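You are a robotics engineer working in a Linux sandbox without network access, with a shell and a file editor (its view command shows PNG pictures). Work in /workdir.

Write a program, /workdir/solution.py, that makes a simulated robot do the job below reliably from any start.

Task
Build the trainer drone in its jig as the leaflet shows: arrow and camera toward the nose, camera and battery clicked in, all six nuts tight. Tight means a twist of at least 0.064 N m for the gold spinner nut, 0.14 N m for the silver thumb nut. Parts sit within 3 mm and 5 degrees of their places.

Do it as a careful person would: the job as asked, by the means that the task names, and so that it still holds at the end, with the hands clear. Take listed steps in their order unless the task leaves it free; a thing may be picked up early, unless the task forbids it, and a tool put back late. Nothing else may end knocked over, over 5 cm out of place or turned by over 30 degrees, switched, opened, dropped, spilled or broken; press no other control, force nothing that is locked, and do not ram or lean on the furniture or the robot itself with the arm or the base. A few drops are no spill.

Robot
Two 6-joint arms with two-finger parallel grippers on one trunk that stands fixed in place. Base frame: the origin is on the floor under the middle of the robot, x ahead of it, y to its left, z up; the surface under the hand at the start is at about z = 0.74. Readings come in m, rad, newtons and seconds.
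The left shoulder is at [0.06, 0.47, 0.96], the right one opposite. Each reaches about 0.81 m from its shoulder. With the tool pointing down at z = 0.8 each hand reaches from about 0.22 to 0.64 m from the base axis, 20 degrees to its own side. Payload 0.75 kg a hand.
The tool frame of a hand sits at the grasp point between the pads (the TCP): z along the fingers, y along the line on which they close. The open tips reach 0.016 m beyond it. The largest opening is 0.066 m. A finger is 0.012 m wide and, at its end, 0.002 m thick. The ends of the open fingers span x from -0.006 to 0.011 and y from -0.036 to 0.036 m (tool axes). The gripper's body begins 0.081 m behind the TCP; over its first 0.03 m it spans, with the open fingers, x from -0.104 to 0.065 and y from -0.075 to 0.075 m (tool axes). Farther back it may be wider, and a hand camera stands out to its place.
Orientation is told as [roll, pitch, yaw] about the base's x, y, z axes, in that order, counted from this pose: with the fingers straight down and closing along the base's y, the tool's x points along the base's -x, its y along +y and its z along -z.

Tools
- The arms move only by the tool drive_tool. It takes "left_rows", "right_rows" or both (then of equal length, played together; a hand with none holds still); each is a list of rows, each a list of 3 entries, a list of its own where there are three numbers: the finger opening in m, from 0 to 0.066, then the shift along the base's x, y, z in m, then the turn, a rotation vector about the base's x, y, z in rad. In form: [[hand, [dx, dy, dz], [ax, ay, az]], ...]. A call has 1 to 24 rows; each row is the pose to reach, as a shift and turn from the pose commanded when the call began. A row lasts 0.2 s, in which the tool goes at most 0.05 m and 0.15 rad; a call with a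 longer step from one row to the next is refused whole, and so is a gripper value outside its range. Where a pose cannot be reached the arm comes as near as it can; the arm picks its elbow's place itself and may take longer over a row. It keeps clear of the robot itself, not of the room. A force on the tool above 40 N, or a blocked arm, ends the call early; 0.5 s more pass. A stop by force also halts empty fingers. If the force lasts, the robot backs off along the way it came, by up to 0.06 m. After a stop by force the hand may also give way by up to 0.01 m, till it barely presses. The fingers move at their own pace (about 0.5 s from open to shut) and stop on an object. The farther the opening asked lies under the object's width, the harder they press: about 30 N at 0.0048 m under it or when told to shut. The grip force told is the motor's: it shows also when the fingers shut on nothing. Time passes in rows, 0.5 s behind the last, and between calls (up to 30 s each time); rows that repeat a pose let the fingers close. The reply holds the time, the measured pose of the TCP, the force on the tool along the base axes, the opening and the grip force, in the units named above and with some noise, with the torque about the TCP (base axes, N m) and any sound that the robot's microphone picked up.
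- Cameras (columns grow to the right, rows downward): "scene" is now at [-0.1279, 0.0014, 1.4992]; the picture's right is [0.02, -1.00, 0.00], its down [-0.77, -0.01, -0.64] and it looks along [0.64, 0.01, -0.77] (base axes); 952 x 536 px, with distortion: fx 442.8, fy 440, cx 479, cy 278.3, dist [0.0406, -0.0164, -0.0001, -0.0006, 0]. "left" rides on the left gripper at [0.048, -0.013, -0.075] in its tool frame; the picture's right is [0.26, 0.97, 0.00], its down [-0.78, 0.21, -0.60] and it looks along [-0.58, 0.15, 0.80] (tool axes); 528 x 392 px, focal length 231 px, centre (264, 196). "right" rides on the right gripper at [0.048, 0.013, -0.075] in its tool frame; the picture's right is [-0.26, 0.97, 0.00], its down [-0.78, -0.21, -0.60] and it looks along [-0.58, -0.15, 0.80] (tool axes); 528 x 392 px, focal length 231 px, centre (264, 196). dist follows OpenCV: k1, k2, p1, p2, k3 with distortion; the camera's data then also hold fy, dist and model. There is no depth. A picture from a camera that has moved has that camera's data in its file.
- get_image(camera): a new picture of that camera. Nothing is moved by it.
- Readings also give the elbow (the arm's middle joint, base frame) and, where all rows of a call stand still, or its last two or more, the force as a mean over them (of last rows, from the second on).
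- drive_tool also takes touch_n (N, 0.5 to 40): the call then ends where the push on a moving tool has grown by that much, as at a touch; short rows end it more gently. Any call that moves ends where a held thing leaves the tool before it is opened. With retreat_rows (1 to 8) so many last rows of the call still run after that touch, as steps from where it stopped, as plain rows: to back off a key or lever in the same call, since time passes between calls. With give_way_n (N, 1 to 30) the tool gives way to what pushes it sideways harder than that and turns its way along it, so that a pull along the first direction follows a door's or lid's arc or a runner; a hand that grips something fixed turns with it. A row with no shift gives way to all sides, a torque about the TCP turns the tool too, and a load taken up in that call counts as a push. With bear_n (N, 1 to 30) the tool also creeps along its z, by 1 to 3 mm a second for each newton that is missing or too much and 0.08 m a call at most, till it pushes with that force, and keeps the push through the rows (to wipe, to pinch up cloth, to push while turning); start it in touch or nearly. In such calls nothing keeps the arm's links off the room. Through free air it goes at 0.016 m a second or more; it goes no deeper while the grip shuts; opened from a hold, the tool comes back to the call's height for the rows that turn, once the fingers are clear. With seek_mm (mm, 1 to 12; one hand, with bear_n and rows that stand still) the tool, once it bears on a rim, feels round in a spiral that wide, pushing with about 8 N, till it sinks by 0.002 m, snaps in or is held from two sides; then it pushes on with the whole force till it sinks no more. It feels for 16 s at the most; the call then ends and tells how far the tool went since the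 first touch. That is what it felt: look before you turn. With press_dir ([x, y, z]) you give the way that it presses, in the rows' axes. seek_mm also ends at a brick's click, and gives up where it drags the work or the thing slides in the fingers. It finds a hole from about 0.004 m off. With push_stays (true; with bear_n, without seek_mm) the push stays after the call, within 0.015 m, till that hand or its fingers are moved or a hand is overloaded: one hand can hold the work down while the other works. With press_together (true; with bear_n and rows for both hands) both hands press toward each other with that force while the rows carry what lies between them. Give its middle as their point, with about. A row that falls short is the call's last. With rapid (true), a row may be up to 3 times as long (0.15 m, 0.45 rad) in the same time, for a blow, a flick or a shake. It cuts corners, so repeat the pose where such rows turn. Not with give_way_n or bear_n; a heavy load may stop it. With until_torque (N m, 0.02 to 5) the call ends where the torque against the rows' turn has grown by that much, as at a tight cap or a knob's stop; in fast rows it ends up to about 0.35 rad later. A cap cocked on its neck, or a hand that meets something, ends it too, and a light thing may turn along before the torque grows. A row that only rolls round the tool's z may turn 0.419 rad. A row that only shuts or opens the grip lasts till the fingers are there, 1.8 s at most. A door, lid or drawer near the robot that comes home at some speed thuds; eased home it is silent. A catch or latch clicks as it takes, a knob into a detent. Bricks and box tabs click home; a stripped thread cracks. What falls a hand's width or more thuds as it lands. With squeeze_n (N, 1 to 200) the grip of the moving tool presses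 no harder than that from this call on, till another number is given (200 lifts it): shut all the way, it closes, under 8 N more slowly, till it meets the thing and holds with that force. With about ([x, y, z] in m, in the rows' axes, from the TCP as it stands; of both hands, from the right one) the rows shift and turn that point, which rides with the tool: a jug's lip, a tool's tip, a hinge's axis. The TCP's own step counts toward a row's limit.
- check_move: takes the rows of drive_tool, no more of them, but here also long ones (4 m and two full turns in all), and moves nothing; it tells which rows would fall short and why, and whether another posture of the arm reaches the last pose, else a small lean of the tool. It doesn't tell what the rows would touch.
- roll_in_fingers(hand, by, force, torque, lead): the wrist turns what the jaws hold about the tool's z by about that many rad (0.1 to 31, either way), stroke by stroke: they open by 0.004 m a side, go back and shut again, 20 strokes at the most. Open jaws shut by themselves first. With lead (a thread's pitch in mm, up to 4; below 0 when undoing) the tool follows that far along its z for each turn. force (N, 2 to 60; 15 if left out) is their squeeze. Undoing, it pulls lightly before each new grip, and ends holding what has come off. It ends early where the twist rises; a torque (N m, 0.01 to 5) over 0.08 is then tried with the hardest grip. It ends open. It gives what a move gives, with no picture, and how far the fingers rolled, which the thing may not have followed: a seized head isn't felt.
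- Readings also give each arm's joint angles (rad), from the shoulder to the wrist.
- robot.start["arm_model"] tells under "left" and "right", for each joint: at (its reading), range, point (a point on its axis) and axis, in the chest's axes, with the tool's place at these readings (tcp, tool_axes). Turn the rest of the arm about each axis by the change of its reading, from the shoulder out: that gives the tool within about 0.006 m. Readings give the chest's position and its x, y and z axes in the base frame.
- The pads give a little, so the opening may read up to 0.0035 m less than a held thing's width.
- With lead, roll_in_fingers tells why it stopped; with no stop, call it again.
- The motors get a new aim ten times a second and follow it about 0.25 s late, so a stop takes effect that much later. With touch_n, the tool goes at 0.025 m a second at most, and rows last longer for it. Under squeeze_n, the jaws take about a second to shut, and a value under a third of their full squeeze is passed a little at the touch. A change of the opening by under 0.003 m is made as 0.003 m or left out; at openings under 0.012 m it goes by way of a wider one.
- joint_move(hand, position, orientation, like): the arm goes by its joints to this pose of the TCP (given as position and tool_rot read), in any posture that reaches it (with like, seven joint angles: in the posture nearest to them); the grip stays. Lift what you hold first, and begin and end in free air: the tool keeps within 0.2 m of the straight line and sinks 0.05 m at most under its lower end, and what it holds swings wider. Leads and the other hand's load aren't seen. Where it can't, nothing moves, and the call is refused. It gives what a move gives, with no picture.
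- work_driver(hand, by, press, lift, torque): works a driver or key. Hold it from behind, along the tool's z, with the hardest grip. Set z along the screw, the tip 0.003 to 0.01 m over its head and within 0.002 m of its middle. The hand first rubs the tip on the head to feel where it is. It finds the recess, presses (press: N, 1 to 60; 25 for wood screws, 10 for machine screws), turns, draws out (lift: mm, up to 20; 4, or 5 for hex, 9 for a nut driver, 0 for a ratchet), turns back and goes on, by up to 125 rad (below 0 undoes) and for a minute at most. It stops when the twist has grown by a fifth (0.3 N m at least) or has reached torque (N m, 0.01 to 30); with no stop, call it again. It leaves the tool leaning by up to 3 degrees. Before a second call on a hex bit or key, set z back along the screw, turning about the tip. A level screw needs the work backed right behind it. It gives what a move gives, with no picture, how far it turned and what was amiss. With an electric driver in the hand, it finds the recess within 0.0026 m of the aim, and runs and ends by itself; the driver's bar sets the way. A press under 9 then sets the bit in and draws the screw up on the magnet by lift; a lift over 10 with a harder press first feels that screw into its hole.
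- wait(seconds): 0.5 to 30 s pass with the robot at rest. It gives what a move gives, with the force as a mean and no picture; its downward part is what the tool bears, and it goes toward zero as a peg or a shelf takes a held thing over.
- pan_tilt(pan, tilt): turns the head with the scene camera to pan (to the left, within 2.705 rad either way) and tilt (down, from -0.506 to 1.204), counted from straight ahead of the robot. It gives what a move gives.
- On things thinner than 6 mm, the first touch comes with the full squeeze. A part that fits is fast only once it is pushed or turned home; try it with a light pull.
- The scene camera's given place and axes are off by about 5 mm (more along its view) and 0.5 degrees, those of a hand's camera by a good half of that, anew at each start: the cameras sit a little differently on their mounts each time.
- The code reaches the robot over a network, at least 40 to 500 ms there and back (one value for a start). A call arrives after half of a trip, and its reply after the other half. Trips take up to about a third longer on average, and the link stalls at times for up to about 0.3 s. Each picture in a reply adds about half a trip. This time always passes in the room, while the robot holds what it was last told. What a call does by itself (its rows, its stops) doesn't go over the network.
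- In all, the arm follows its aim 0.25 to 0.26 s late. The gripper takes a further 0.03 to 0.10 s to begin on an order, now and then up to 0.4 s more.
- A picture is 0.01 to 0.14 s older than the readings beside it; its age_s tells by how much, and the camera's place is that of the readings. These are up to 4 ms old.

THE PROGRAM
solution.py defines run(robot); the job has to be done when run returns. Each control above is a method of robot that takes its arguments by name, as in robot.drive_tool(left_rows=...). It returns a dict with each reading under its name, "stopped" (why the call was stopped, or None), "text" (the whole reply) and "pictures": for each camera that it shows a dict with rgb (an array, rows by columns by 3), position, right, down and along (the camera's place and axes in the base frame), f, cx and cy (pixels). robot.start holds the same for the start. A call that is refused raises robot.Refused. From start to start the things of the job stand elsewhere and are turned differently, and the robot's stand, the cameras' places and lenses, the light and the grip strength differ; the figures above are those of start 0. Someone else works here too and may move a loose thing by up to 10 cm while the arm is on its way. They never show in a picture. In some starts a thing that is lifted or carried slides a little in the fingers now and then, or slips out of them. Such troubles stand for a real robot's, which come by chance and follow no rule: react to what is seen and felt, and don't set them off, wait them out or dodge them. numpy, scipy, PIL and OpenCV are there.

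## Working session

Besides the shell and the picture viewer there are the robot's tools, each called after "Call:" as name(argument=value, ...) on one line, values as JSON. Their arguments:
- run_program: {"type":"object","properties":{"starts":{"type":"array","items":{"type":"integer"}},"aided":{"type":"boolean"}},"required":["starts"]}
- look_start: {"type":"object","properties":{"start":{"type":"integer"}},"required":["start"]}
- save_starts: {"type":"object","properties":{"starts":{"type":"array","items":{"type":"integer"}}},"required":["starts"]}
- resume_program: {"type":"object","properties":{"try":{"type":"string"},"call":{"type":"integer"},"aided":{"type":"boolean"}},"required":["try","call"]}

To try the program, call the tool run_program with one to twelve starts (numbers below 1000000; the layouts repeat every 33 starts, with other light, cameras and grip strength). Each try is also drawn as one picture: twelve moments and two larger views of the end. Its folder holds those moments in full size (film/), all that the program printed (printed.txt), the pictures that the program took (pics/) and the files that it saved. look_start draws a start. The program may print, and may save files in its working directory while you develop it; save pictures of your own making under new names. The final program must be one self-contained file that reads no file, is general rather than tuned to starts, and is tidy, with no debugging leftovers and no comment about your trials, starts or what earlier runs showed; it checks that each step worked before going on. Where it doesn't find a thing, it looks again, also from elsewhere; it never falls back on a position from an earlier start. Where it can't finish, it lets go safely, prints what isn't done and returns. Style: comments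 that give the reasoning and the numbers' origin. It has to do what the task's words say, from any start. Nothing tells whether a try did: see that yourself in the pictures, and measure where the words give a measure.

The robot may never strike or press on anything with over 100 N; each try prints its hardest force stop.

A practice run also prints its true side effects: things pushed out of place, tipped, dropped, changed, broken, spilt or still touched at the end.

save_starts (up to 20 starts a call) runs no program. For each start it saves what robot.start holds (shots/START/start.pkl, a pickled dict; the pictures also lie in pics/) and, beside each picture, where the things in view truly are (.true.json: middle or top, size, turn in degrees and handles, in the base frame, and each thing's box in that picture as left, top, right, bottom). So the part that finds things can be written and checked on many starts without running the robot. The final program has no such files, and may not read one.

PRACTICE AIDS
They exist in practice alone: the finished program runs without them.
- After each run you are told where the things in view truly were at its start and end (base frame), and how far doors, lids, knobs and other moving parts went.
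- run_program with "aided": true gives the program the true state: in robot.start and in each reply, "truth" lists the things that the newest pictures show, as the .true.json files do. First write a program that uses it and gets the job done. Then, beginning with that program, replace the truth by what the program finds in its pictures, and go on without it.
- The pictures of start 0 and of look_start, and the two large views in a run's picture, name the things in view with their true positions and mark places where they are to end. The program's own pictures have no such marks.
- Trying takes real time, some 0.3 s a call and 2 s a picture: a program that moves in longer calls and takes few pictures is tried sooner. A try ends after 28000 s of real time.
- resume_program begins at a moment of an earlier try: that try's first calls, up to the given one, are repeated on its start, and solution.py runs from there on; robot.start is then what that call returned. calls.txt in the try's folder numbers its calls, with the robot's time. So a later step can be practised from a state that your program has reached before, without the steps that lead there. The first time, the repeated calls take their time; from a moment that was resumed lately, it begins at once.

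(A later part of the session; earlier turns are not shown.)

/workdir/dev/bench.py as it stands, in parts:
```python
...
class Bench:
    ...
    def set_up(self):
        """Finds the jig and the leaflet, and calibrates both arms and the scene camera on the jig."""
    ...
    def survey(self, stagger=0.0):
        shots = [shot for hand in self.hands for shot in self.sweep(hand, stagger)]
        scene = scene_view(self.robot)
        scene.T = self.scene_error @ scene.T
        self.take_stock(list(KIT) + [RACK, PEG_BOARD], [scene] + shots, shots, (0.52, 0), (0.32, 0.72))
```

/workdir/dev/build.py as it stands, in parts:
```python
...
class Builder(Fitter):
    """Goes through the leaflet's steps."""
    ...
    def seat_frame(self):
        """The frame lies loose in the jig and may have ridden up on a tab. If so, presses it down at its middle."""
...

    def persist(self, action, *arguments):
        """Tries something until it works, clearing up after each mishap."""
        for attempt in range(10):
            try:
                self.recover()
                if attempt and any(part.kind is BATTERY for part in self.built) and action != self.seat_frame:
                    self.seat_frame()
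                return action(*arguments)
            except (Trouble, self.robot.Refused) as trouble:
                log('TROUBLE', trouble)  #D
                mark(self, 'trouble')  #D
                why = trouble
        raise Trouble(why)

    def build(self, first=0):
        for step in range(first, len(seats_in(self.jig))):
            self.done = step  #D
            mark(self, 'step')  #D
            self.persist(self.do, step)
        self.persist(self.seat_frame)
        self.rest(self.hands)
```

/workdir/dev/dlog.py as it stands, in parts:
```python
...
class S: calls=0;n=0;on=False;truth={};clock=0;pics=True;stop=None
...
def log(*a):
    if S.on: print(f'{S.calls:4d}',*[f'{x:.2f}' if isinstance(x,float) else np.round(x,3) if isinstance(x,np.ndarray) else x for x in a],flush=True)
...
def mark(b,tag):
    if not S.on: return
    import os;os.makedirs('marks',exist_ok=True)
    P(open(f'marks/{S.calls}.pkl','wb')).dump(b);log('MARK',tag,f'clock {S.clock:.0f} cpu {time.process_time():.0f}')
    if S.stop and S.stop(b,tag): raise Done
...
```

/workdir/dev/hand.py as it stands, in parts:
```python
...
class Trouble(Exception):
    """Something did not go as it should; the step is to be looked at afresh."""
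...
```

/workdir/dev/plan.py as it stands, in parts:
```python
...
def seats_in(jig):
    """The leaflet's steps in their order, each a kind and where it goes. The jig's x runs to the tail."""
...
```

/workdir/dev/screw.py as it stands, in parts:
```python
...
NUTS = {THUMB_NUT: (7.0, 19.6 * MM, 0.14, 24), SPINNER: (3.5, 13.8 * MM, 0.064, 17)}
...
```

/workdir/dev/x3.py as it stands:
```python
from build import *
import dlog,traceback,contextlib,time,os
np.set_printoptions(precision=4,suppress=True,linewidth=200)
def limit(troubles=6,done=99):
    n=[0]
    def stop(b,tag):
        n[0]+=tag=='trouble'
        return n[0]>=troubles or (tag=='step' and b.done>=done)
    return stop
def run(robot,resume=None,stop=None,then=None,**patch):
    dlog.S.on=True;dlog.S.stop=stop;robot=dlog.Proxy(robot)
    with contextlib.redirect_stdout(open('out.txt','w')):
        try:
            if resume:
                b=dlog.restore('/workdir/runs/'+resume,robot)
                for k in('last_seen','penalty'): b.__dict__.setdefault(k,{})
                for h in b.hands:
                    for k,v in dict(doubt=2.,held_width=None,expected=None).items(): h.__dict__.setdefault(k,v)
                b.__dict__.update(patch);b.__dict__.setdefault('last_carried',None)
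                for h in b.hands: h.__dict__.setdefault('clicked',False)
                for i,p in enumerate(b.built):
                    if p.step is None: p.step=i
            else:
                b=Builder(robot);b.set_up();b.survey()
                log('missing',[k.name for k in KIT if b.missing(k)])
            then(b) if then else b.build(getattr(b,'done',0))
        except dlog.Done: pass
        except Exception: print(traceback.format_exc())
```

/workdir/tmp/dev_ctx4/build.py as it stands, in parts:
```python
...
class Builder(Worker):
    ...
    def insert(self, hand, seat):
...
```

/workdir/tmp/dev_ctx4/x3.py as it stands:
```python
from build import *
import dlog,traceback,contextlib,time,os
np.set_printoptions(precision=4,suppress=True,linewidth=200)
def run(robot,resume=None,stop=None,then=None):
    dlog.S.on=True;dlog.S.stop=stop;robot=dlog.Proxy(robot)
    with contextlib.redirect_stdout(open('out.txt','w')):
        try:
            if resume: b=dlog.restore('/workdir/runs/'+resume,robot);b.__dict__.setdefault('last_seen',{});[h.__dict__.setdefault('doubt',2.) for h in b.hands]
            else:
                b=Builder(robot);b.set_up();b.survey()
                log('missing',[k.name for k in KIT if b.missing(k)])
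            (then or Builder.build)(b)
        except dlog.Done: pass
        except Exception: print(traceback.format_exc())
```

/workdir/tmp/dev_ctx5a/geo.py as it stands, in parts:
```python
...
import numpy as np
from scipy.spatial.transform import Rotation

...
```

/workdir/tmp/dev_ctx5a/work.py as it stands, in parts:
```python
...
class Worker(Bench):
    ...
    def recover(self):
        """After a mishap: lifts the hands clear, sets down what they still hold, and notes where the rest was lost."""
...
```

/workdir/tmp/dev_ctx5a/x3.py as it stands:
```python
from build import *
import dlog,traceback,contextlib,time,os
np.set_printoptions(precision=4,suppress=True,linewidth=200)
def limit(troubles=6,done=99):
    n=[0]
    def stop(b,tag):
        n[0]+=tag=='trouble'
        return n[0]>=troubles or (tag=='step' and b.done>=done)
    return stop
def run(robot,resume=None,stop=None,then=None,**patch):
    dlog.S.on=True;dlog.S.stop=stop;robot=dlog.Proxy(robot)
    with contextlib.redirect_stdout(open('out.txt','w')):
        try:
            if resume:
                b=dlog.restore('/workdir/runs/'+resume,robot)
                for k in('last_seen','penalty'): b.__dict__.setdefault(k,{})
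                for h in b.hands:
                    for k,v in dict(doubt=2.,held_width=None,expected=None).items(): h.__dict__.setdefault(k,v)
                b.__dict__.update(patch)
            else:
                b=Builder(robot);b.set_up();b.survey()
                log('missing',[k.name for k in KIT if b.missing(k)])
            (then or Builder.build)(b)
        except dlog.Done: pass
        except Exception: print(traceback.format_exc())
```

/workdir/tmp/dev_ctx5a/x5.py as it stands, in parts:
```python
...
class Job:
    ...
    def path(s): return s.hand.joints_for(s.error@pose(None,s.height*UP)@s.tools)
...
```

```bash
cd /workdir/dev; cat parts.py calib.py find.py
```

```text
from view import *
#--
# The kit as measured in the cameras' pictures, in mm. Each part's z runs up from its underside as it sits in the
# drone, and x runs to the tail (for a motor arm: out to the motor).
TABLE = 0.74
STUD_X, MOTOR_X, SOCKET_X = 52.0, 123.5, -74.5
DECK, PLATE, BAR, TUBE, MOTOR, HUB = 24.0, 2.5, 5.0, 31.0, 25.0, 7.0
STUD_TOP, SHAFT_TOP = 54.0, 41.0


def hole(x, y, z0, z1, r, paint=BLACK):
    """A bore, drawn as a plug that just shows at both ends."""
    return rod(x, y, z0 - 0.02, z1 + 0.02, r, paint, sides=12)


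def fence(x, y, long_x, long_y, thick, z0, z1, bevel, paint):
    """Four walls round a pocket of half sizes x and y."""
    half = [wall(x, x + thick, long_x, z0, z1, bevel, paint)] + spun([wall(y, y + thick, long_y, z0, z1, bevel, paint)], 90)
    return half + spun(half, 180)


def jig_solids():
    def tab(inner, half, mid, degrees):
        return spun([wall(inner, inner + 3.8, half, DECK, DECK + 6, 2, ORANGE, mid)], degrees)

    solids = [box(-112, 112, -112, 112, 0, 8, BEIGE), box(-92.4, 68.3, -32.4, 32.4, 8, DECK, GREY)]
    solids += tab(64.6, 14, 0, 0) + tab(88.2, 14, 0, 180)
    for s in (-1, 1):
        solids += [rod(-83.1, s * 83.1, 8, DECK + PLATE, 12.5, RED), rod(83.1, s * 83.1, 8, DECK + PLATE, 12.5, SLATE)]
        solids += tab(28.45, 7.8, s * 67.7, s * 90) + tab(28.45, 7.8, -s * 52.9, s * 90)
    return solids


def bottom_solids():
    solids = [box(-88, 64, -28, 28, 0, PLATE, CARBON)]
    solids += [rod(x, 0, PLATE, STUD_TOP, 2.4, STEEL, sides=12) for x in (-STUD_X, STUD_X)]
    for degrees in (45, 135, 225, 315):
        solids += spun([rod(r, 0, PLATE, 7.0, 2.0, STEEL, sides=8) for r in (17.1, 31.1)], degrees)
    return solids + moved(fence(9.4, 11.5, 8.9, 8.4, 2.8, PLATE, 8.0, 1.0, YELLOW), pose(None, (SOCKET_X * MM, 0, 0)))


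def arm_solids(sleeve, ring):
    motor = [rod(0, 0, 0, BAR, 15.1, CARBON), rod(0, 0, BAR, 6.5, 15.2, ring), rod(0, 0, 6.5, 22, 13.45, BLACK),
             rod(0, 0, 22, 24.3, 13.25, ring), rod(0, 0, 24.3, 24.32, 11.2, COPPER), rod(0, 0, 24.3, MOTOR, 5.5, SILVER, sides=12),
             rod(0, 0, MOTOR, 39.5, 2.4, STEEL, sides=12), rod(0, 0, 39.5, SHAFT_TOP, 2.4, STEEL, 1.2, 12)]
    motor += [spoke for degrees in (0, 60, 120) for spoke in spun([box(-11, 11, -1.27, 1.27, 24.3, 24.35, SILVER)], degrees)]
    return ([box(10.5, MOTOR_X - 8, -6.9, 6.9, 0, BAR, CARBON), box(52.8, 97.2, -6.4, 6.4, BAR, 11.4, sleeve)]
            + [hole(x, 0, 0, BAR, 2.3, UNKNOWN) for x in (17.1, 31.1)]
            + [box(x - 1.4, x + 1.4, -7.1, 7.1, 0, 11.7, SLATE) for x in (60, 89.9)] + moved(motor, pose(None, (MOTOR_X * MM, 0, 0))))


def clamp_solids():
    solids = [box(-61, 61, -24, 24, 0, 2, CLAMP)]
    for s in (-1, 1):
        solids += [rod(s * STUD_X, 0, 2, TUBE, 5.7, RED), hole(s * STUD_X, 0, 0, TUBE, 2.8)]
        solids += [rod(s * 15.25, y, 2, 11.5, 1.2, STEEL, sides=6) for y in (-15.25, 15.25)]
    return solids


def camera_solids():
    lens = moved([rod(0, 0, 8.7, 17.8, 6.7, BLACK)], pose(rot_y(-math.pi / 2), (0, 0, 16.4 * MM)))
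    screws = moved([hole(0, 0, -10.6, 10.6, 1.7, UNKNOWN)], pose(rot_x(math.pi / 2), (0, 0, 16.4 * MM)))
    return [box(-8.7, 8.7, -10.6, 10.6, 0, 26.7, YELLOW)] + lens + screws


def board_solids():
    solids = [box(-18.55, 18.55, -18.55, 18.55, 2.9, 14.4, GREEN), box(-8.4, 8.4, -8.4, 8.4, 14.4, 15.7, BLACK),
              box(12.3, 18.6, -4, 4, 14.4, 16.2, WHITE), box(0.4, 7.6, -2.35, 2.35, 15.7, 15.75, WHITE),
              prism([(-8.6, 0), (0.4, -6.3), (0.4, 6.3)], 15.7, 15.75, WHITE)]
    for s in (-1, 1):
        solids.append(box(-6, 6, s * 12, s * 18, 14.4, 16.4, CREAM))
        for y in (-15.25, 15.25):
            solids += [rod(s * 15.25, y, 0, 16.3, 3.7, BLUE, sides=12), hole(s * 15.25, y, 0, 16.3, 1.5)]
    return solids


def tray_solids():
    return ([box(-63, 63, -22, 22, 0, PLATE, CARBON), box(-4.2, 4.2, -6.1, 6.1, PLATE, PLATE + 0.3, YELLOW)]
            + [hole(x, 0, 0, PLATE, 3.0, UNKNOWN) for x in (-STUD_X, STUD_X)]
            + fence(36.5, 18, 14.4, 20, 3.1, PLATE, 10, 1.1, TEAL))


def battery_solids():
    return [box(-35.3, 35.3, -17, 17, 0, 31.3, GREY), box(-27.8, 27.8, -12.7, 12.7, 31, 32, ORANGE),
            box(-30, 30, -17.5, 17.5, 9.6, 24.7, ORANGE)]


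def thumb_solids():
    return [rod(0, 0, 0, 3, 6, SILVER), rod(0, 0, 3, 13, 9.6, SILVER), hole(0, 0, 0, 13, 2.5)]


def spinner_solids():
    profile = [(0, 6.9), (10, 6.9), (13.4, 5.9), (18.4, 3.0), (19.8, 0.8)]
    return ([rod(0, 0, z0, z1, r0, GOLD, r1, 16) for (z0, r0), (z1, r1) in zip(profile, profile[1:])]
            + [hole(0, 0, 0, 1, 2.5)])


def propeller_solids(paint, hand):
    # Sections of a blade: its radius, then y and z of the low edge and of the high edge.
    sections = [(6, -4.2, 1.9, 4.5, 6.1), (14, -5.9, 1.3, 7.9, 6.6), (24, -8.1, 1.4, 11.3, 6.7),
                (34, -8.0, 2.1, 11.4, 6.7), (46, -7.1, 3.1, 8.8, 6.0), (56, -5.8, 4.0, 4.9, 5.6), (63.5, -2.0, 4.8, -1.3, 4.8)]
    blade = []
    for (x0, a0, za0, b0, zb0), (x1, a1, za1, b1, zb1) in zip(sections, sections[1:]):
        ring = np.array([(x0, a0, za0), (x1, a1, za1), (x1, b1, zb1), (x0, b0, zb0)])[::hand] * (1, hand, 1)
        blade.append(loft(ring - (0, 0, 0.3), ring + (0, 0, 0.3), paint))
    return [rod(0, 0, 0, HUB, 6.3, paint), hole(0, 0, 0, HUB, 2.55, UNKNOWN)] + blade + spun(blade, 120) + spun(blade, 240)


def rack_solids():
    half = [box(28, 40, -121, 121, 0, 10, WOOD), box(-28, 28, 112, 121, 0, 6, WOOD)]
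    return half + spun(half, 180)


def peg_board_solids():
    return [box(-84, 84, -84, 84, 0, 6, WOOD)] + [peg for x in (-67, 67) for y in (-67, 67) for peg in (
        rod(x, y, 6, 20, 4.5, WOOD, sides=12), rod(x, y, 20, 25, 2, STEEL, sides=6))]


def leaflet_solids():
    """An A3 sheet on a board that leans back."""
    low, high = ([(x, -210, z), (x + 3, -210, z), (x + 3, 210, z), (x, 210, z)] for x, z in ((0, 0), (142, 265)))
    return [loft(low, high, PAPER)]


UPRIGHT = [np.eye(3)]
ON_SIDE = [rot_x(math.pi / 2), rot_x(-math.pi / 2)]
ON_END = [rot_y(math.pi / 2), rot_y(-math.pi / 2)]
UPTURNED = [rot_x(math.pi)]


def across(axis, x, y, z, width, cost=0.0):
    """A place to grip: the fingers close on a point along an axis of the part (0, 1, 2)."""
    return [(np.array([x, y, z]) * MM, np.eye(3)[axis] * s, width * MM, cost) for s in (-1, 1)]


def round_about(x, z, width, cost=0.0, ways=24):
    """Places to grip an upright cylinder, from all sides."""
    return [(np.array([x, 0, z]) * MM, rot_z(2 * math.pi * k / ways)[0], width * MM, cost) for k in range(ways)]


# A hold that costs this much or more is too uncertain for fitting a part, but will do to bring it nearer.
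ROUGH = 2.0


def askew(holds, degrees, width):
    """The same holds with the fingers turned about the part's z, where the reach allows no square grip."""
    return [(centre, rot_z(math.radians(degrees) * s) @ axis, width * MM, ROUGH + degrees / 45)
            for centre, axis, _, _ in holds for s in (-1, 1)]


BOARD_HOLDS = across(1, 0, 0, 8.5, 37.1) + across(0, 0, 0, 8.5, 37.1, 0.1)
BOARD_HOLDS += askew(BOARD_HOLDS, 15, 43) + askew(BOARD_HOLDS, 30, 50) + askew(BOARD_HOLDS[:2], 45, 50.5)
TRAY_HOLDS = [hold for x in (-13, 0, 13) for z in (4.0, 6.5) for hold in across(1, x, 0, z, 44, abs(x) / 100 + z / 40)]
TRAY_HOLDS += askew(across(1, -6, 0, 6.5, 44) + across(1, 6, 0, 6.5, 44), 25, 56)
ARM_HOLDS = (across(1, 62, 0, 6.5, 13.9) + across(1, 84, 0, 6.5, 13.9, 0.1) + round_about(MOTOR_X, 15, 27, 1.4))


class Kind:
    """A sort of part.

    key: the paint by which it is spotted. fold: how often it repeats round its z (0: it is round).
    rests: how it usually lies; falls: how else it may lie after a fall. slants: it may lie on other things.
    sure: the share of its outline that a true sighting shows at the least. holds: where it can be gripped.
    """

    def __init__(self, name, solids, key, fold=1, rests=UPRIGHT, falls=(), slants=False, sure=0.54, holds=()):
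        self.name, self.shape, self.key, self.fold, self.slants = name, Shape(solids), key, fold, slants
        self.rests, self.falls, self.sure, self.holds = list(rests), list(falls), sure, holds
        if fold != 1:
            self.shape.middle[:2] = 0
            self.shape.radius = norm(np.vstack([self.shape.a, self.shape.b]) - self.shape.middle).max()

    def resting(self, R, xy=(0, 0)):
        """Its pose when it lies on the table, turned by R, with its middle over xy."""
        corners = np.vstack([self.shape.a, self.shape.b]) @ R.T
        return pose(R, (*(xy - (R @ self.shape.middle)[:2]), TABLE - corners[:, 2].min()))

    def levelled(self, T):
        """The nearest pose to T in which it lies flat in one of its ways, and by how much T is tilted from that."""
        ups = [T[:3, :3] @ R[2] for R in self.rests + self.falls]
        if not self.fold:
            ups = [T[:3, 2], unit(UP - T[2, 2] * T[:3, 2])]
        up = max(ups, key=lambda up: up[2])
        tilt = math.acos(min(1.0, up[2]))
        return turned(T, rot(unit(np.cross(up, UP)) * tilt), apply(T, self.shape.middle)), tilt


JIG = Kind('jig', jig_solids(), RED)
RACK = Kind('rack', rack_solids(), WOOD, 2, sure=0.44)
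PEG_BOARD = Kind('peg board', peg_board_solids(), WOOD, 4, sure=0.48)
LEAFLET = Kind('leaflet', leaflet_solids(), PAPER)
BOTTOM = Kind('bottom plate', bottom_solids(), YELLOW, falls=ON_SIDE, slants=True, sure=0.5,
              holds=round_about(-STUD_X, 36, 4.8) + round_about(STUD_X, 36, 4.8, 0.2))
RED_ARM = Kind('red motor arm', arm_solids(RED, CRIMSON), RED, falls=ON_SIDE, sure=0.45, holds=ARM_HOLDS)
GREY_ARM = Kind('grey motor arm', arm_solids(SLATE, SILVER), SLATE, falls=ON_SIDE, holds=ARM_HOLDS)
CLAMP_PLATE = Kind('clamp plate', clamp_solids(), RED, 2, falls=ON_SIDE, slants=True,
                   holds=round_about(-STUD_X, 18, 11.4) + round_about(STUD_X, 18, 11.4))
CAMERA = Kind('camera', camera_solids(), YELLOW, rests=ON_SIDE + UPRIGHT, falls=ON_END + UPTURNED,
              holds=across(1, 0, 0, 17, 21.2) + across(0, -4.55, 0, 16.4, 26.5, 0.3) + across(2, 0, 0, 13.35, 26.7))
BOARD = Kind('autopilot board', board_solids(), BLUE, falls=ON_SIDE + ON_END + UPTURNED, holds=BOARD_HOLDS)
TRAY = Kind('battery plate', tray_solids(), TEAL, 2, falls=UPTURNED, slants=True, holds=TRAY_HOLDS)
THUMB_NUT = Kind('thumb nut', thumb_solids(), SILVER, 0, falls=ON_SIDE[:1], sure=0.62,
                 holds=round_about(0, 8, 19.6) + round_about(0, 11, 19.6, 0.6))
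BATTERY = Kind('battery', battery_solids(), ORANGE, 2, falls=ON_SIDE[:1] + UPTURNED,
               holds=[hold for x in (-15, 0, 15) for hold in across(1, x, 0, 19, 34.5, abs(x) / 40)] + across(2, 0, 0, 16, 32))
BLUE_PROP = Kind('blue propeller', propeller_solids(BLUE, 1), BLUE, 3, slants=True, sure=0.65)
WHITE_PROP = Kind('white propeller', propeller_solids(WHITE, -1), WHITE, 3, slants=True, sure=0.68)
SPINNER = Kind('spinner nut', spinner_solids(), GOLD, 0, rests=ON_SIDE[:1] + UPRIGHT, sure=0.55,
               holds=round_about(0, 6.5, 13.8))
# In the order in which they are looked for: a large or vivid part explains away what might pass for a plainer one.
KIT = {BOTTOM: 1, CLAMP_PLATE: 1, TRAY: 1, BLUE_PROP: 2, WHITE_PROP: 2, BATTERY: 1, RED_ARM: 2, GREY_ARM: 2,
       BOARD: 1, CAMERA: 1, SPINNER: 4, THUMB_NUT: 2}
PROPS, ARMS, CLICKING = (BLUE_PROP, WHITE_PROP), (RED_ARM, GREY_ARM), (CAMERA, BATTERY)
# A propeller spins freely on its shaft, so a hand has to keep off all of its disc.
DISC = Shape([rod(0, 0, 0, 6.7, 64, UNKNOWN)])
# How far above its seat a nut stands when it is slid on and its thread is about to take.
THREAD = {THUMB_NUT: 5.5 * MM, SPINNER: 5.0 * MM}
# How each kind goes in: the part that locates it (None: the nearest motor), how far above its seat (a nut: above its
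# thread) it first meets pins or walls, under what height it is surely past their ends, the points on it that meet
# them, and the height at which those show (mm).
STUDS = [(-STUD_X, 0), (STUD_X, 0)]
for kinds, host, entry, inside, mates, top in (
        ([JIG], None, 0, 0, [(0, 0)], 0), ([BOTTOM], JIG, 6, 3, [(-88, 0), (64, 0)], PLATE), (ARMS, BOTTOM, 4.5, 2.3, [(17.1, 0), (31.1, 0)], BAR),
        ([CLAMP_PLATE], BOTTOM, 46, 42, STUDS, TUBE), ([CAMERA], BOTTOM, 5.5, 3.5, [(0, 0)], 26.7),
        ([BOARD], CLAMP_PLATE, 9.5, 5.5, [(15.25, 15.25), (-15.25, -15.25)], 16.3), ([TRAY], BOTTOM, 15, 11, STUDS, PLATE),
        ([THUMB_NUT], BOTTOM, 6.5, 2.8, [(0, 0)], 13), ([BATTERY], TRAY, 7.5, 5, [(0, 0)], 32),
        (PROPS, None, 16, 11.5, [(0, 0)], HUB), ([SPINNER], None, 4.0, 1.3, [(0, 0)], 19.8)):
    for kind in kinds:
        kind.host, kind.entry, kind.inside = host, entry * MM, inside * MM
        kind.mates = np.array([(x, y, 0) for x, y in mates]) * MM
        kind.marks = kind.mates + top * MM * UP
from hand import *
from scipy.optimize import least_squares
#--
FLAT = np.array([0.01, 0.01, 0.002, 0.015, 0.015, 0.2])


def fit_mount(hand, shots):
    """Finds where the camera truly sits from the outlines of the fingertips, which move by a known amount."""
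    views, outlines = [shot.bare(hand.told_mount) for shot in shots], []
    for view in views:
        o = Outline(view, view.fingers, np.eye(4), [], 100)
        # Only the straight last 34 mm of a finger are modelled well.
        o.weight = o.weight * (o.points[:, 2] > -18 * MM)
        o.search(24)
        outlines.append(o)
    steps = np.arange(-8, 8.1) * MM
    shifts = np.stack(np.meshgrid(steps, steps, steps), -1).reshape(-1, 3)
    score = -0.5 * (norm(shifts) / 0.003) ** 2
    for o in outlines:
        k = o.weight > 0
        moves = shifts @ o.jacobian(o.points, 0)[k, :3].T
        score += (o.worth[k] * np.exp(-0.5 * ((o.found[k] - moves[..., None]) / 2) ** 2)).max(2).sum(1)
    T, stiffness = pose(None, shifts[score.argmax()]), np.diag(1 / np.array([0.003] * 3 + [0.006] * 3) ** 2)
    for reach in (5, 4, 3, 2, 2):
        H, g = stiffness.copy(), -stiffness @ np.r_[T[:3, 3], turn_of(T)]
        for view in views:
            o = Outline(view, view.fingers, T, [], 300)
            o.search(reach)
            points, spread = apply(T, o.points), 0.4 * reach
            miss, trust = o.pull(points, spread)
            J = o.jacobian(points, T[:3, 3])
            w = trust * o.weight * (o.points[:, 2] > -18 * MM) * min(1.0, o.step / 6) / spread ** 2
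            H += J.T @ (J * w[:, None])
            g += J.T @ (miss * w)
        d = np.linalg.solve(H, g)
        T = shifted(turned(T, rot(d[3:]), T[:3, 3]), d[:3])
    return inv(T) @ hand.told_mount


# How large the errors of an arm may be: the large joints are off by a degree, the wrist's by three.
ARM_ERRORS = np.array([0.025, 0.012, 0.015, 0.06, 0.06, 0.06] + [0.003] * 3 + [0.0015] * 3 + [0.005] * 3)


def fit_arms(hands, sightings, guess):
    """Calibrates the arms so that all sightings of the jig agree, and returns the jig's pose.

    A sighting is a hand, its joints' readings and the jig's pose in the frame of its camera.
    guess is where the scene camera saw the jig.
    """
    def misses(x):
        for hand, errors in zip(hands, x[3:].reshape(-1, 15)):
            hand.calibrate(errors.copy())
        back = inv(pose(rot_z(x[2]), (x[0], x[1], TABLE)))
        E = np.array([back @ hand.tool_at(q + hand.offsets) @ hand.mount @ seen for hand, q, seen in sightings])
        # A sighting is good to some 0.5 mm and 3 mrad, the scene camera to 8 mm and 6 mrad.
        return np.r_[E[:, :3, 3].ravel() / 0.0005, Rotation.from_matrix(E[:, :3, :3]).as_rotvec().ravel() / 0.003,
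                     x[3:] / np.tile(ARM_ERRORS, len(hands)), (x[:3] - first[:3]) / (0.008, 0.008, 0.006)]

    first = np.r_[guess[:2, 3], yaw_of(guess), np.concatenate([hand.errors for hand in hands])]
    x = least_squares(misses, first, x_scale=0.01, max_nfev=8).x
    x = least_squares(misses, x, x_scale=0.01, max_nfev=8, loss='soft_l1', f_scale=2.0).x
    return pose(rot_z(x[2]), (x[0], x[1], TABLE))


def park(hand):
    """The joints with the hand drawn in beside the bench, out of the scene camera's and the other hand's way."""
    return hand.joints_for(pose(tool_turn(0.3 * MIRROR[hand.side], 0), SHOULDER[hand.side] + (0.22, 0, 0.03)))


def bearing(hand, point):
    return math.atan2(*(point[:2] - SHOULDER[hand.side][:2])[::-1])


def outlook(hand, target, distance, R, uv, lowest):
    """The joints for a look at a point: the tool turned by R, and leaning out as far as the reach demands."""
    out = bearing(hand, target)
    for lean in np.arange(0, 1.2, 0.05):
        T = hand.viewpoint(target, distance, rot(lean * np.array([math.sin(out), -math.cos(out), 0])) @ R, uv)
        q = hand.joints_for(T)
        if reachable(q) and q[2] > 0.8 and T[2, 3] > lowest:
            return q
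    return None


# Looks at the jig that turn every joint: heading, lean and roll (rad), distance (m), and the fingers' opening.
JIG_LOOKS = [(0, 0.45, 0, 0.30, WIDEST), (-0.7, 0.45, 0.2, 0.26, WIDEST), (-1.4, 0.2, -0.3, 0.26, 0.03),
             (0, 0.75, 0, 0.24, WIDEST), (0, 0.3, 0, 0.20, 0.045), (0.7, 0.45, -0.2, 0.26, WIDEST),
             (1.4, 0.2, 0.3, 0.26, 0.03), (0.3, 0.9, 0, 0.32, WIDEST)]


def calibrate(hands, guess):
    """Has each hand look at the jig from all round. Returns the jig's pose and the pictures."""
    jig, seen, taken = guess, [], []
    for hand in hands:
        s, middle, shots = MIRROR[hand.side], jig[:3, 3] + 0.02 * UP, []
        for heading, lean, roll, distance, opening in JIG_LOOKS:
            R = rot_z(bearing(hand, middle) + s * heading) @ rot_y(-lean) @ rot_x(s * roll) @ DOWN
            q = outlook(hand, middle, distance, R, (264, 90), TABLE + 0.12)
            if q is None:
                continue
            hand.opening = opening
            hand.follow(hand.swing(q))
            shot = hand.look()
            shots.append(shot)
            hand.white = np.median([x.table for x in shots if x.table is not None], 0).astype(np.float32)
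            for x in shots:
                x.white = hand.white
            guesses = [jig] + [T for _, T in Finder(shot).guesses(JIG, np.eye(3), jig[:2, 3], 0.16, 2)]
            T, match, _ = max((fit([shot], JIG.shape, T, [], [0.02] * 3 + [0.08] * 3, (10, 6, 3, 2)) for T in guesses),
                              key=lambda found: found[1])
            if match > 0.5:
                seen.append((hand, shot.joints, inv(shot.T) @ T))
                jig = fit_arms(hands, seen, guess)
        if sum(h is hand for h, _, _ in seen) < 3:
            raise Trouble(f'the {hand.side} hand does not see the jig')
        hand.mount, hand.opening = fit_mount(hand, shots), WIDEST
        jig = fit_arms(hands, seen, guess)
        taken += shots
        hand.follow(hand.swing(park(hand)))
    for shot in taken:
        shot.place()
    return jig, taken
from arm import *
#--
BINS = 8


class Pattern:
    """The edges of a resting part as seen from above, round the spot that its key paint marks."""

    def __init__(self, kind, R):
        T = kind.resting(R)
        above = View({'rgb': np.zeros((800, 800, 3), np.uint8), 'f': 3000.0, 'cx': 400.5, 'cy': 400.5}, 1, pose(DOWN, (0, 0, 2.5)))
        o = Outline(above, kind.shape, T, [], 400)
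        vivid = np.where(o.paints == UNKNOWN, -1, SCATTER[o.paints] + 0.2 * abs(LIGHT[o.paints] - 1))
        paints = np.where(vivid[0] > vivid[1], *o.paints)
        # Edges are drawn by their weight, and every paint gets a share however little of it there is.
        share = np.cumsum(o.weight * (o.weight > 0.5) * (paints != UNKNOWN) / np.sqrt(np.bincount(paints)[paints]))
        k = np.searchsorted(share, (np.arange(64) + 0.5) / 64 * share[-1])
        points, keyed = apply(T, o.points[k]), paints[k] == kind.key
        # Of several patches of the key paint, the one nearest its first edge is taken.
        first = points[np.argmax(keyed)]
        self.anchor = points[keyed & (norm(points - first) < 0.045)].mean(0)
        self.spot = points[keyed & (norm(points - first) < 0.045)] - self.anchor
        self.points, self.paints = points - self.anchor, paints[k]
        self.along = unit((kind.shape.b - kind.shape.a)[o.edge[k]]) @ R.T
        self.T, self.radius = shifted(T, -self.anchor), norm(self.points[:, :2]).max()
        upright = R[2, 2] > 0.9
        self.period = 2 * math.pi / (kind.fold or 1e6) if upright else 2 * math.pi


PATTERNS = {}


class Finder:
    """Tries a part at all places and turns in one view, with edges and paints smeared so that a near miss scores."""

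    def __init__(self, view):
        self.view, self.cache, self.explained = view, {}, np.zeros_like(view.covered)
        image = cv2.GaussianBlur(view.image, (0, 0), 0.7)
        gx, gy = (cv2.Sobel(image, -1, *d, scale=0.125) for d in ((1, 0), (0, 1)))
        xx, xy, yy = (gx * gx).sum(2), (gx * gy).sum(2), (gy * gy).sum(2)
        strength = (xx + yy) / (0.15 + image.mean(2)) ** 2
        strength = strength / (strength + 0.05 ** 2) * (view.covered == 0)
        angle = np.arctan2(2 * xy, xx - yy)
        self.edges = np.stack([strength * np.maximum(0, np.cos(angle - 2 * math.pi * k / BINS)) ** 2
                               for k in range(BINS)]).astype(np.float32)

    def smeared(self, paint, reach):
        if (paint, reach) not in self.cache:
            disc = cv2.getStructuringElement(cv2.MORPH_ELLIPSE, (2 * reach + 1,) * 2)
            if paint is None:
                layers = np.stack([cv2.blur(cv2.dilate(e, disc), (3, 3)) for e in self.edges])
            else:
                layers = cv2.dilate(likeness(self.view.image, paint).astype(np.float32) * (self.view.covered == 0), disc)
            self.cache[paint, reach] = layers.astype(np.float16)
        return self.cache[paint, reach]

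    def lookup(self, points):
        uv = self.view.pixels(points)
        u, v = np.moveaxis(np.clip(np.rint(uv), 0, self.view.size - 1).astype(int), -1, 0)
        return u, v, self.view.shows(uv, 0)

    def score(self, pattern, places, turns, reach):
        """The score of each place (rows) at each turn (columns); edges out of sight count for a little."""
        points = np.einsum('tij,pj->tpi', turns, pattern.points)
        u, v, shown = self.lookup(places[:, None, None] + points)
        middle = places.mean(0) + points
        d = self.view.pixels(middle + MM * np.einsum('tij,pj->tpi', turns, pattern.along)) - self.view.pixels(middle)
        bins = np.rint(np.arctan2(d[..., 0], -d[..., 1]) * BINS / math.pi).astype(int) % BINS
        value = self.smeared(None, reach)[bins, v, u].astype(np.float32)
        for paint in np.unique(pattern.paints):
            k = pattern.paints == paint
            value[..., k] *= 0.15 + 0.85 * self.smeared(paint, reach)[v[..., k], u[..., k]].astype(np.float32)
        return np.where(shown, value, 0.25).mean(2)

    def guesses(self, kind, R, centre, span, count, lift=0.0, apart=0.5):
        """The likeliest distinct poses of a kind that rests as R, with its key paint within span of a centre.

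        Poses in one place count as distinct when they are turned apart by so many rad.
        """
        name = kind, R.round(3).tobytes()
        if name not in PATTERNS:
            PATTERNS[name] = Pattern(kind, R)
        pattern = PATTERNS[name]
        pixel = norm(self.view.eye - (*centre, TABLE)) / self.view.f
        step = max(1.5 * pixel, 0.035 * pattern.radius, 1.5 * MM)
        reach = int(np.clip(round(step / pixel), 1, 5))
        x, y = (np.arange(c - s, c + s, step) for c, s in zip(centre, np.broadcast_to(span, 2)))
        places = np.stack([*np.meshgrid(x, y), np.full((len(y), len(x)), pattern.anchor[2] + lift)], -1).reshape(-1, 3)
        u, v, shown = self.lookup(places)
        places = places[shown & (self.explained[v, u] == 0)]
        # Only the places that have edges of the key paint round them are worth turning the part on.
        a, r = np.arange(12) * math.pi / 6, np.resize(np.quantile(norm(pattern.spot[:, :2]), (0.3, 0.7)), 12)
        u, v, _ = self.lookup(places[:, None] + np.column_stack([r * np.cos(a), r * np.sin(a), 0 * a]))
        edge = self.smeared(None, reach).max(0)
        promise = (self.smeared(kind.key, reach + 1)[v, u].astype(np.float32) * edge[v, u]).mean(1)
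        yaws = np.arange(0, pattern.period, 1.6 * step / pattern.radius)
        turns = np.array([rot_z(yaw) for yaw in yaws])
        order = np.argsort(-promise)[:30000 // len(yaws)]
        places = places[order[promise[order] > 0.12]]
        if not len(places):
            return []
        # Edge directions are worked out once for each patch of the table.
        patch = np.unique(np.rint(places[:, :2] / 0.06), axis=0, return_inverse=True)[1].ravel()
        scores = np.zeros((len(places), len(yaws)))
        for k in range(patch.max() + 1):
            scores[patch == k] = self.score(pattern, places[patch == k], turns, reach)
        found = []
        while len(found) < count and scores.max() > 0.3:
            i, j = np.unravel_index(scores.argmax(), scores.shape)
            found.append((scores[i, j], pose(turns[j], places[i]) @ pattern.T))
            scores[np.ix_(norm(places - places[i]) < max(0.012, 0.3 * pattern.radius),
                          abs(wrap(yaws - yaws[j], pattern.period)) < apart)] = 0
        return found
```

```bash
cd /workdir/dev; python - <<'E'
s=open('build.py').read()
old=s[s.index("    def persist(self"):]
new='''    def persist(self, action, *arguments):
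        """Tries something until it works, clearing up after each mishap."""
        for attempt in range(10):
            try:
                self.recover()
                if attempt and any(part.kind is BATTERY for part in self.built) and action != self.seat_frame:
                    self.seat_frame()
                return action(*arguments)
            except Exception as trouble:
                # Besides a Trouble this may be a call that the robot refuses, or a fit that has no picture to go by.
                log('TROUBLE', trouble, '' if isinstance(trouble, Trouble) else __import__('traceback').format_exc())  #D
                mark(self, 'trouble')  #D
                why = trouble
        raise Trouble(why)

    def build(self, first=0):
        for step in range(first, len(seats_in(self.jig))):
            self.done = step  #D
            mark(self, 'step')  #D
            self.persist(self.do, step)
        self.persist(self.seat_frame)

    def withdraw(self):
        """Sets down whatever is still held, and takes both hands clear of the bench."""
        self.persist(self.rest, self.hands)

    def undone(self):
        unfitted = [f'{KIT[kind] - fitted} {kind.name} not fitted' for kind in KIT
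                    for fitted in [sum(part.kind is kind for part in self.built)] if fitted < KIT[kind]]
        return unfitted + [f'a {part.kind.name} not tight' for part in self.built if part.kind in NUTS and not part.tight]


def run(robot):
    builder = Builder(robot)
    try:
        builder.persist(builder.set_up)
        builder.persist(builder.survey)
        builder.build()
        print('The drone is built.')
    except Trouble as trouble:
        print(f'Stopped because {trouble}. Not done:', ', '.join(builder.undone()) or 'the last check')
    try:
        builder.withdraw()
    except Trouble as trouble:
        print(f'The hands are not parked, because {trouble}.')
'''
open('build.py','w').write(s.replace(old,new))
s=open('x3.py').read()
s=s.replace("from build import *","from build import *\nimport build")
s=s.replace("""                b=Builder(robot);b.set_up();b.survey()
""","""                b=Builder(robot);b.persist(b.set_up);b.persist(b.survey)
""")
s=s.replace("""            then(b) if then else b.build(getattr(b,'done',0))
""","""            then(b) if then else b.build(getattr(b,'done',0))
            b.withdraw();log('FINISHED',b.undone())
""")
s=s.replace("        except Exception: print(traceback.format_exc())","        except Exception: print(traceback.format_exc())\n        import resource;log('END rss',resource.getrusage(0).ru_maxrss//1024,'cpu',time.process_time(),'clock',dlog.S.clock,'wall',time.time()-t0)")
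s=s.replace("    dlog.S.on=True;","    t0=time.time();dlog.S.on=True;")
open('x3.py','w').write(s)
E
cat > /workdir/make.py <<'E'
"""joins dev modules into one file: python make.py OUT [debug]"""
import sys,re
order='geo paints shape view parts arm find hand calib bench plan work fitter screw build'.split()
titles=dict(geo=None,paints='Colours',shape='Shapes',view='Pictures, and fitting shapes to them',parts='The kit',arm='The arms',find='Spotting parts',
 hand='Steering a hand',calib='Calibration',bench='Taking stock of the bench',plan='Choosing grips and carries',work='Carrying',fitter='Fitting',screw='Screwing',build='The job')
debug=len(sys.argv)>2
out=[open('/workdir/dev/head.txt').read().rstrip('\n')]
for m in order:
    s=open(f'/workdir/dev/{m}.py').read()
    if '#--\n' in s: s=s.split('#--\n',1)[1]
    lines=[l for l in s.split('\n') if debug or not l.endswith('#D')]
    s='\n'.join(lines).strip('\n')
    if m=='geo': out[0]+='\n'+s;continue
    out.append(f'# {"-"*4} {titles[m]} '.ljust(118,'-')+('\n\n\n' if re.match('def |class ',s) else '\n\n')+s)
open(sys.argv[1],'w').write('\n\n\n'.join(out)+'\n')
E
cat > head.txt <<'E'
"""Builds the trainer drone in its jig, in the order of its leaflet.

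The arms' readings are off by several millimetres, so each arm first calibrates itself on the jig. Parts are found by
fitting models of them to the edges in the pictures. Every part is measured before it is gripped, in the fingers, and
again in its seat; a step that fails its check is cleared up and tried anew.
"""
E
sed -i 's/^from scipy.spatial.transform import Rotation/from scipy.optimize import least_squares\nfrom scipy.spatial.transform import Rotation/' geo.py
head -5 paints.py shape.py view.py; cd ..; python make.py tmp/sol_test.py; python -c "
import sys;sys.path.insert(0,'tmp');import sol_test;print('ok')"; wc tmp/sol_test.py; python -m pyflakes tmp/sol_test.py 2>&1 | head; grep -n "log(\|note(\|mark(" tmp/sol_test.py | head
```

```text
==> paints.py <==
from geo import *
#--
# Each paint: its colour where the bare table is (1, 1, 1), and the range of brightness that shade and gloss give it.
PAINTS = []


==> shape.py <==
from geo import *
#--
SIDES = 20



==> view.py <==
from shape import *
from paints import *
#--


ok
  2527  16963 127334 tmp/sol_test.py
python3.13: No module named pyflakes
2167:                worth = math.log(run) - 0.3 * cost[i - run:i + 1].max() - 15 * steps[i - run:i, 1].mean() if run else -np.inf
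```

```bash
cd /workdir; cat > solution.py <<'E'
import sys;sys.path.insert(0,'/workdir/dev')
import x3
def run(robot): x3.run(robot,'037_start0/marks/908.pkl',stop=x3.limit(4,99))
E
```

```text
(no output)
```

Call:
resume_program(try="037_start0", call=908, aided=true)

```text
start 0: the program ran to its end; ended at 4489 s after 707 calls; force stops 2, the hardest at 40 N; side effects: none; picture: runs/038_start0/film.png
truly, at the start (base frame, m): bottom plate middle [0.665, -0.165, 0.767], turned -176.0 degrees; red motor arm middle [0.364, -0.246, 0.76], turned -1.0 degrees; red motor arm middle [0.363, -0.144, 0.76], turned 82.0 degrees; grey motor arm middle [0.422, -0.346, 0.76], turned 76.0 degrees; grey motor arm middle [0.367, -0.516, 0.76], turned 72.0 degrees; clamp plate middle [0.533, -0.26, 0.765], turned -58.0 degrees; autopilot board middle [0.345, -0.029, 0.748], turned -146.0 degrees; battery plate middle [0.642, -0.459, 0.751], turned -84.0 degrees; white propeller middle [0.454, 0.327, 0.764], turned 0.0 degrees; blue propeller middle [0.586, 0.329, 0.764], turned 0.0 degrees; white propeller middle [0.454, 0.191, 0.764], turned 0.0 degrees; blue propeller middle [0.573, 0.205, 0.75], turned 6.0 degrees; yellow camera middle [0.354, 0.054, 0.751], turned 157.0 degrees; silver thumb nut middle [0.408, 0.092, 0.746], turned 147.0 degrees; silver thumb nut middle [0.523, 0.429, 0.746], turned -35.0 degrees; trainer battery middle [0.323, -0.381, 0.756], turned 45.0 degrees
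truly, at the end (base frame, m): bottom plate middle [0.493, -0.05, 0.791], turned -90.0 degrees; red motor arm middle [0.453, -0.102, 0.787], turned -135.0 degrees; red motor arm middle [0.454, 0.004, 0.788], turned 133.0 degrees; grey motor arm middle [0.56, 0.002, 0.788], turned 43.0 degrees; grey motor arm middle [0.558, -0.103, 0.788], turned -46.0 degrees; clamp plate middle [0.505, -0.05, 0.787], turned -90.0 degrees; autopilot board middle [0.505, -0.05, 0.783], turned -90.0 degrees; battery plate middle [0.505, -0.05, 0.808], turned -90.0 degrees; white propeller middle [0.415, 0.053, 0.796], turned 117.0 degrees; blue propeller middle [0.432, -0.144, 0.796], turned -30.0 degrees; white propeller middle [0.585, -0.152, 0.796], turned -116.0 degrees; blue propeller middle [0.591, 0.05, 0.796], turned 104.0 degrees; yellow camera middle [0.427, -0.05, 0.781], turned -90.0 degrees; silver thumb nut middle [0.558, -0.05, 0.813], turned -129.0 degrees; silver thumb nut middle [0.454, -0.05, 0.812], turned -9.0 degrees; trainer battery middle [0.505, -0.05, 0.822], turned -90.0 degrees
```

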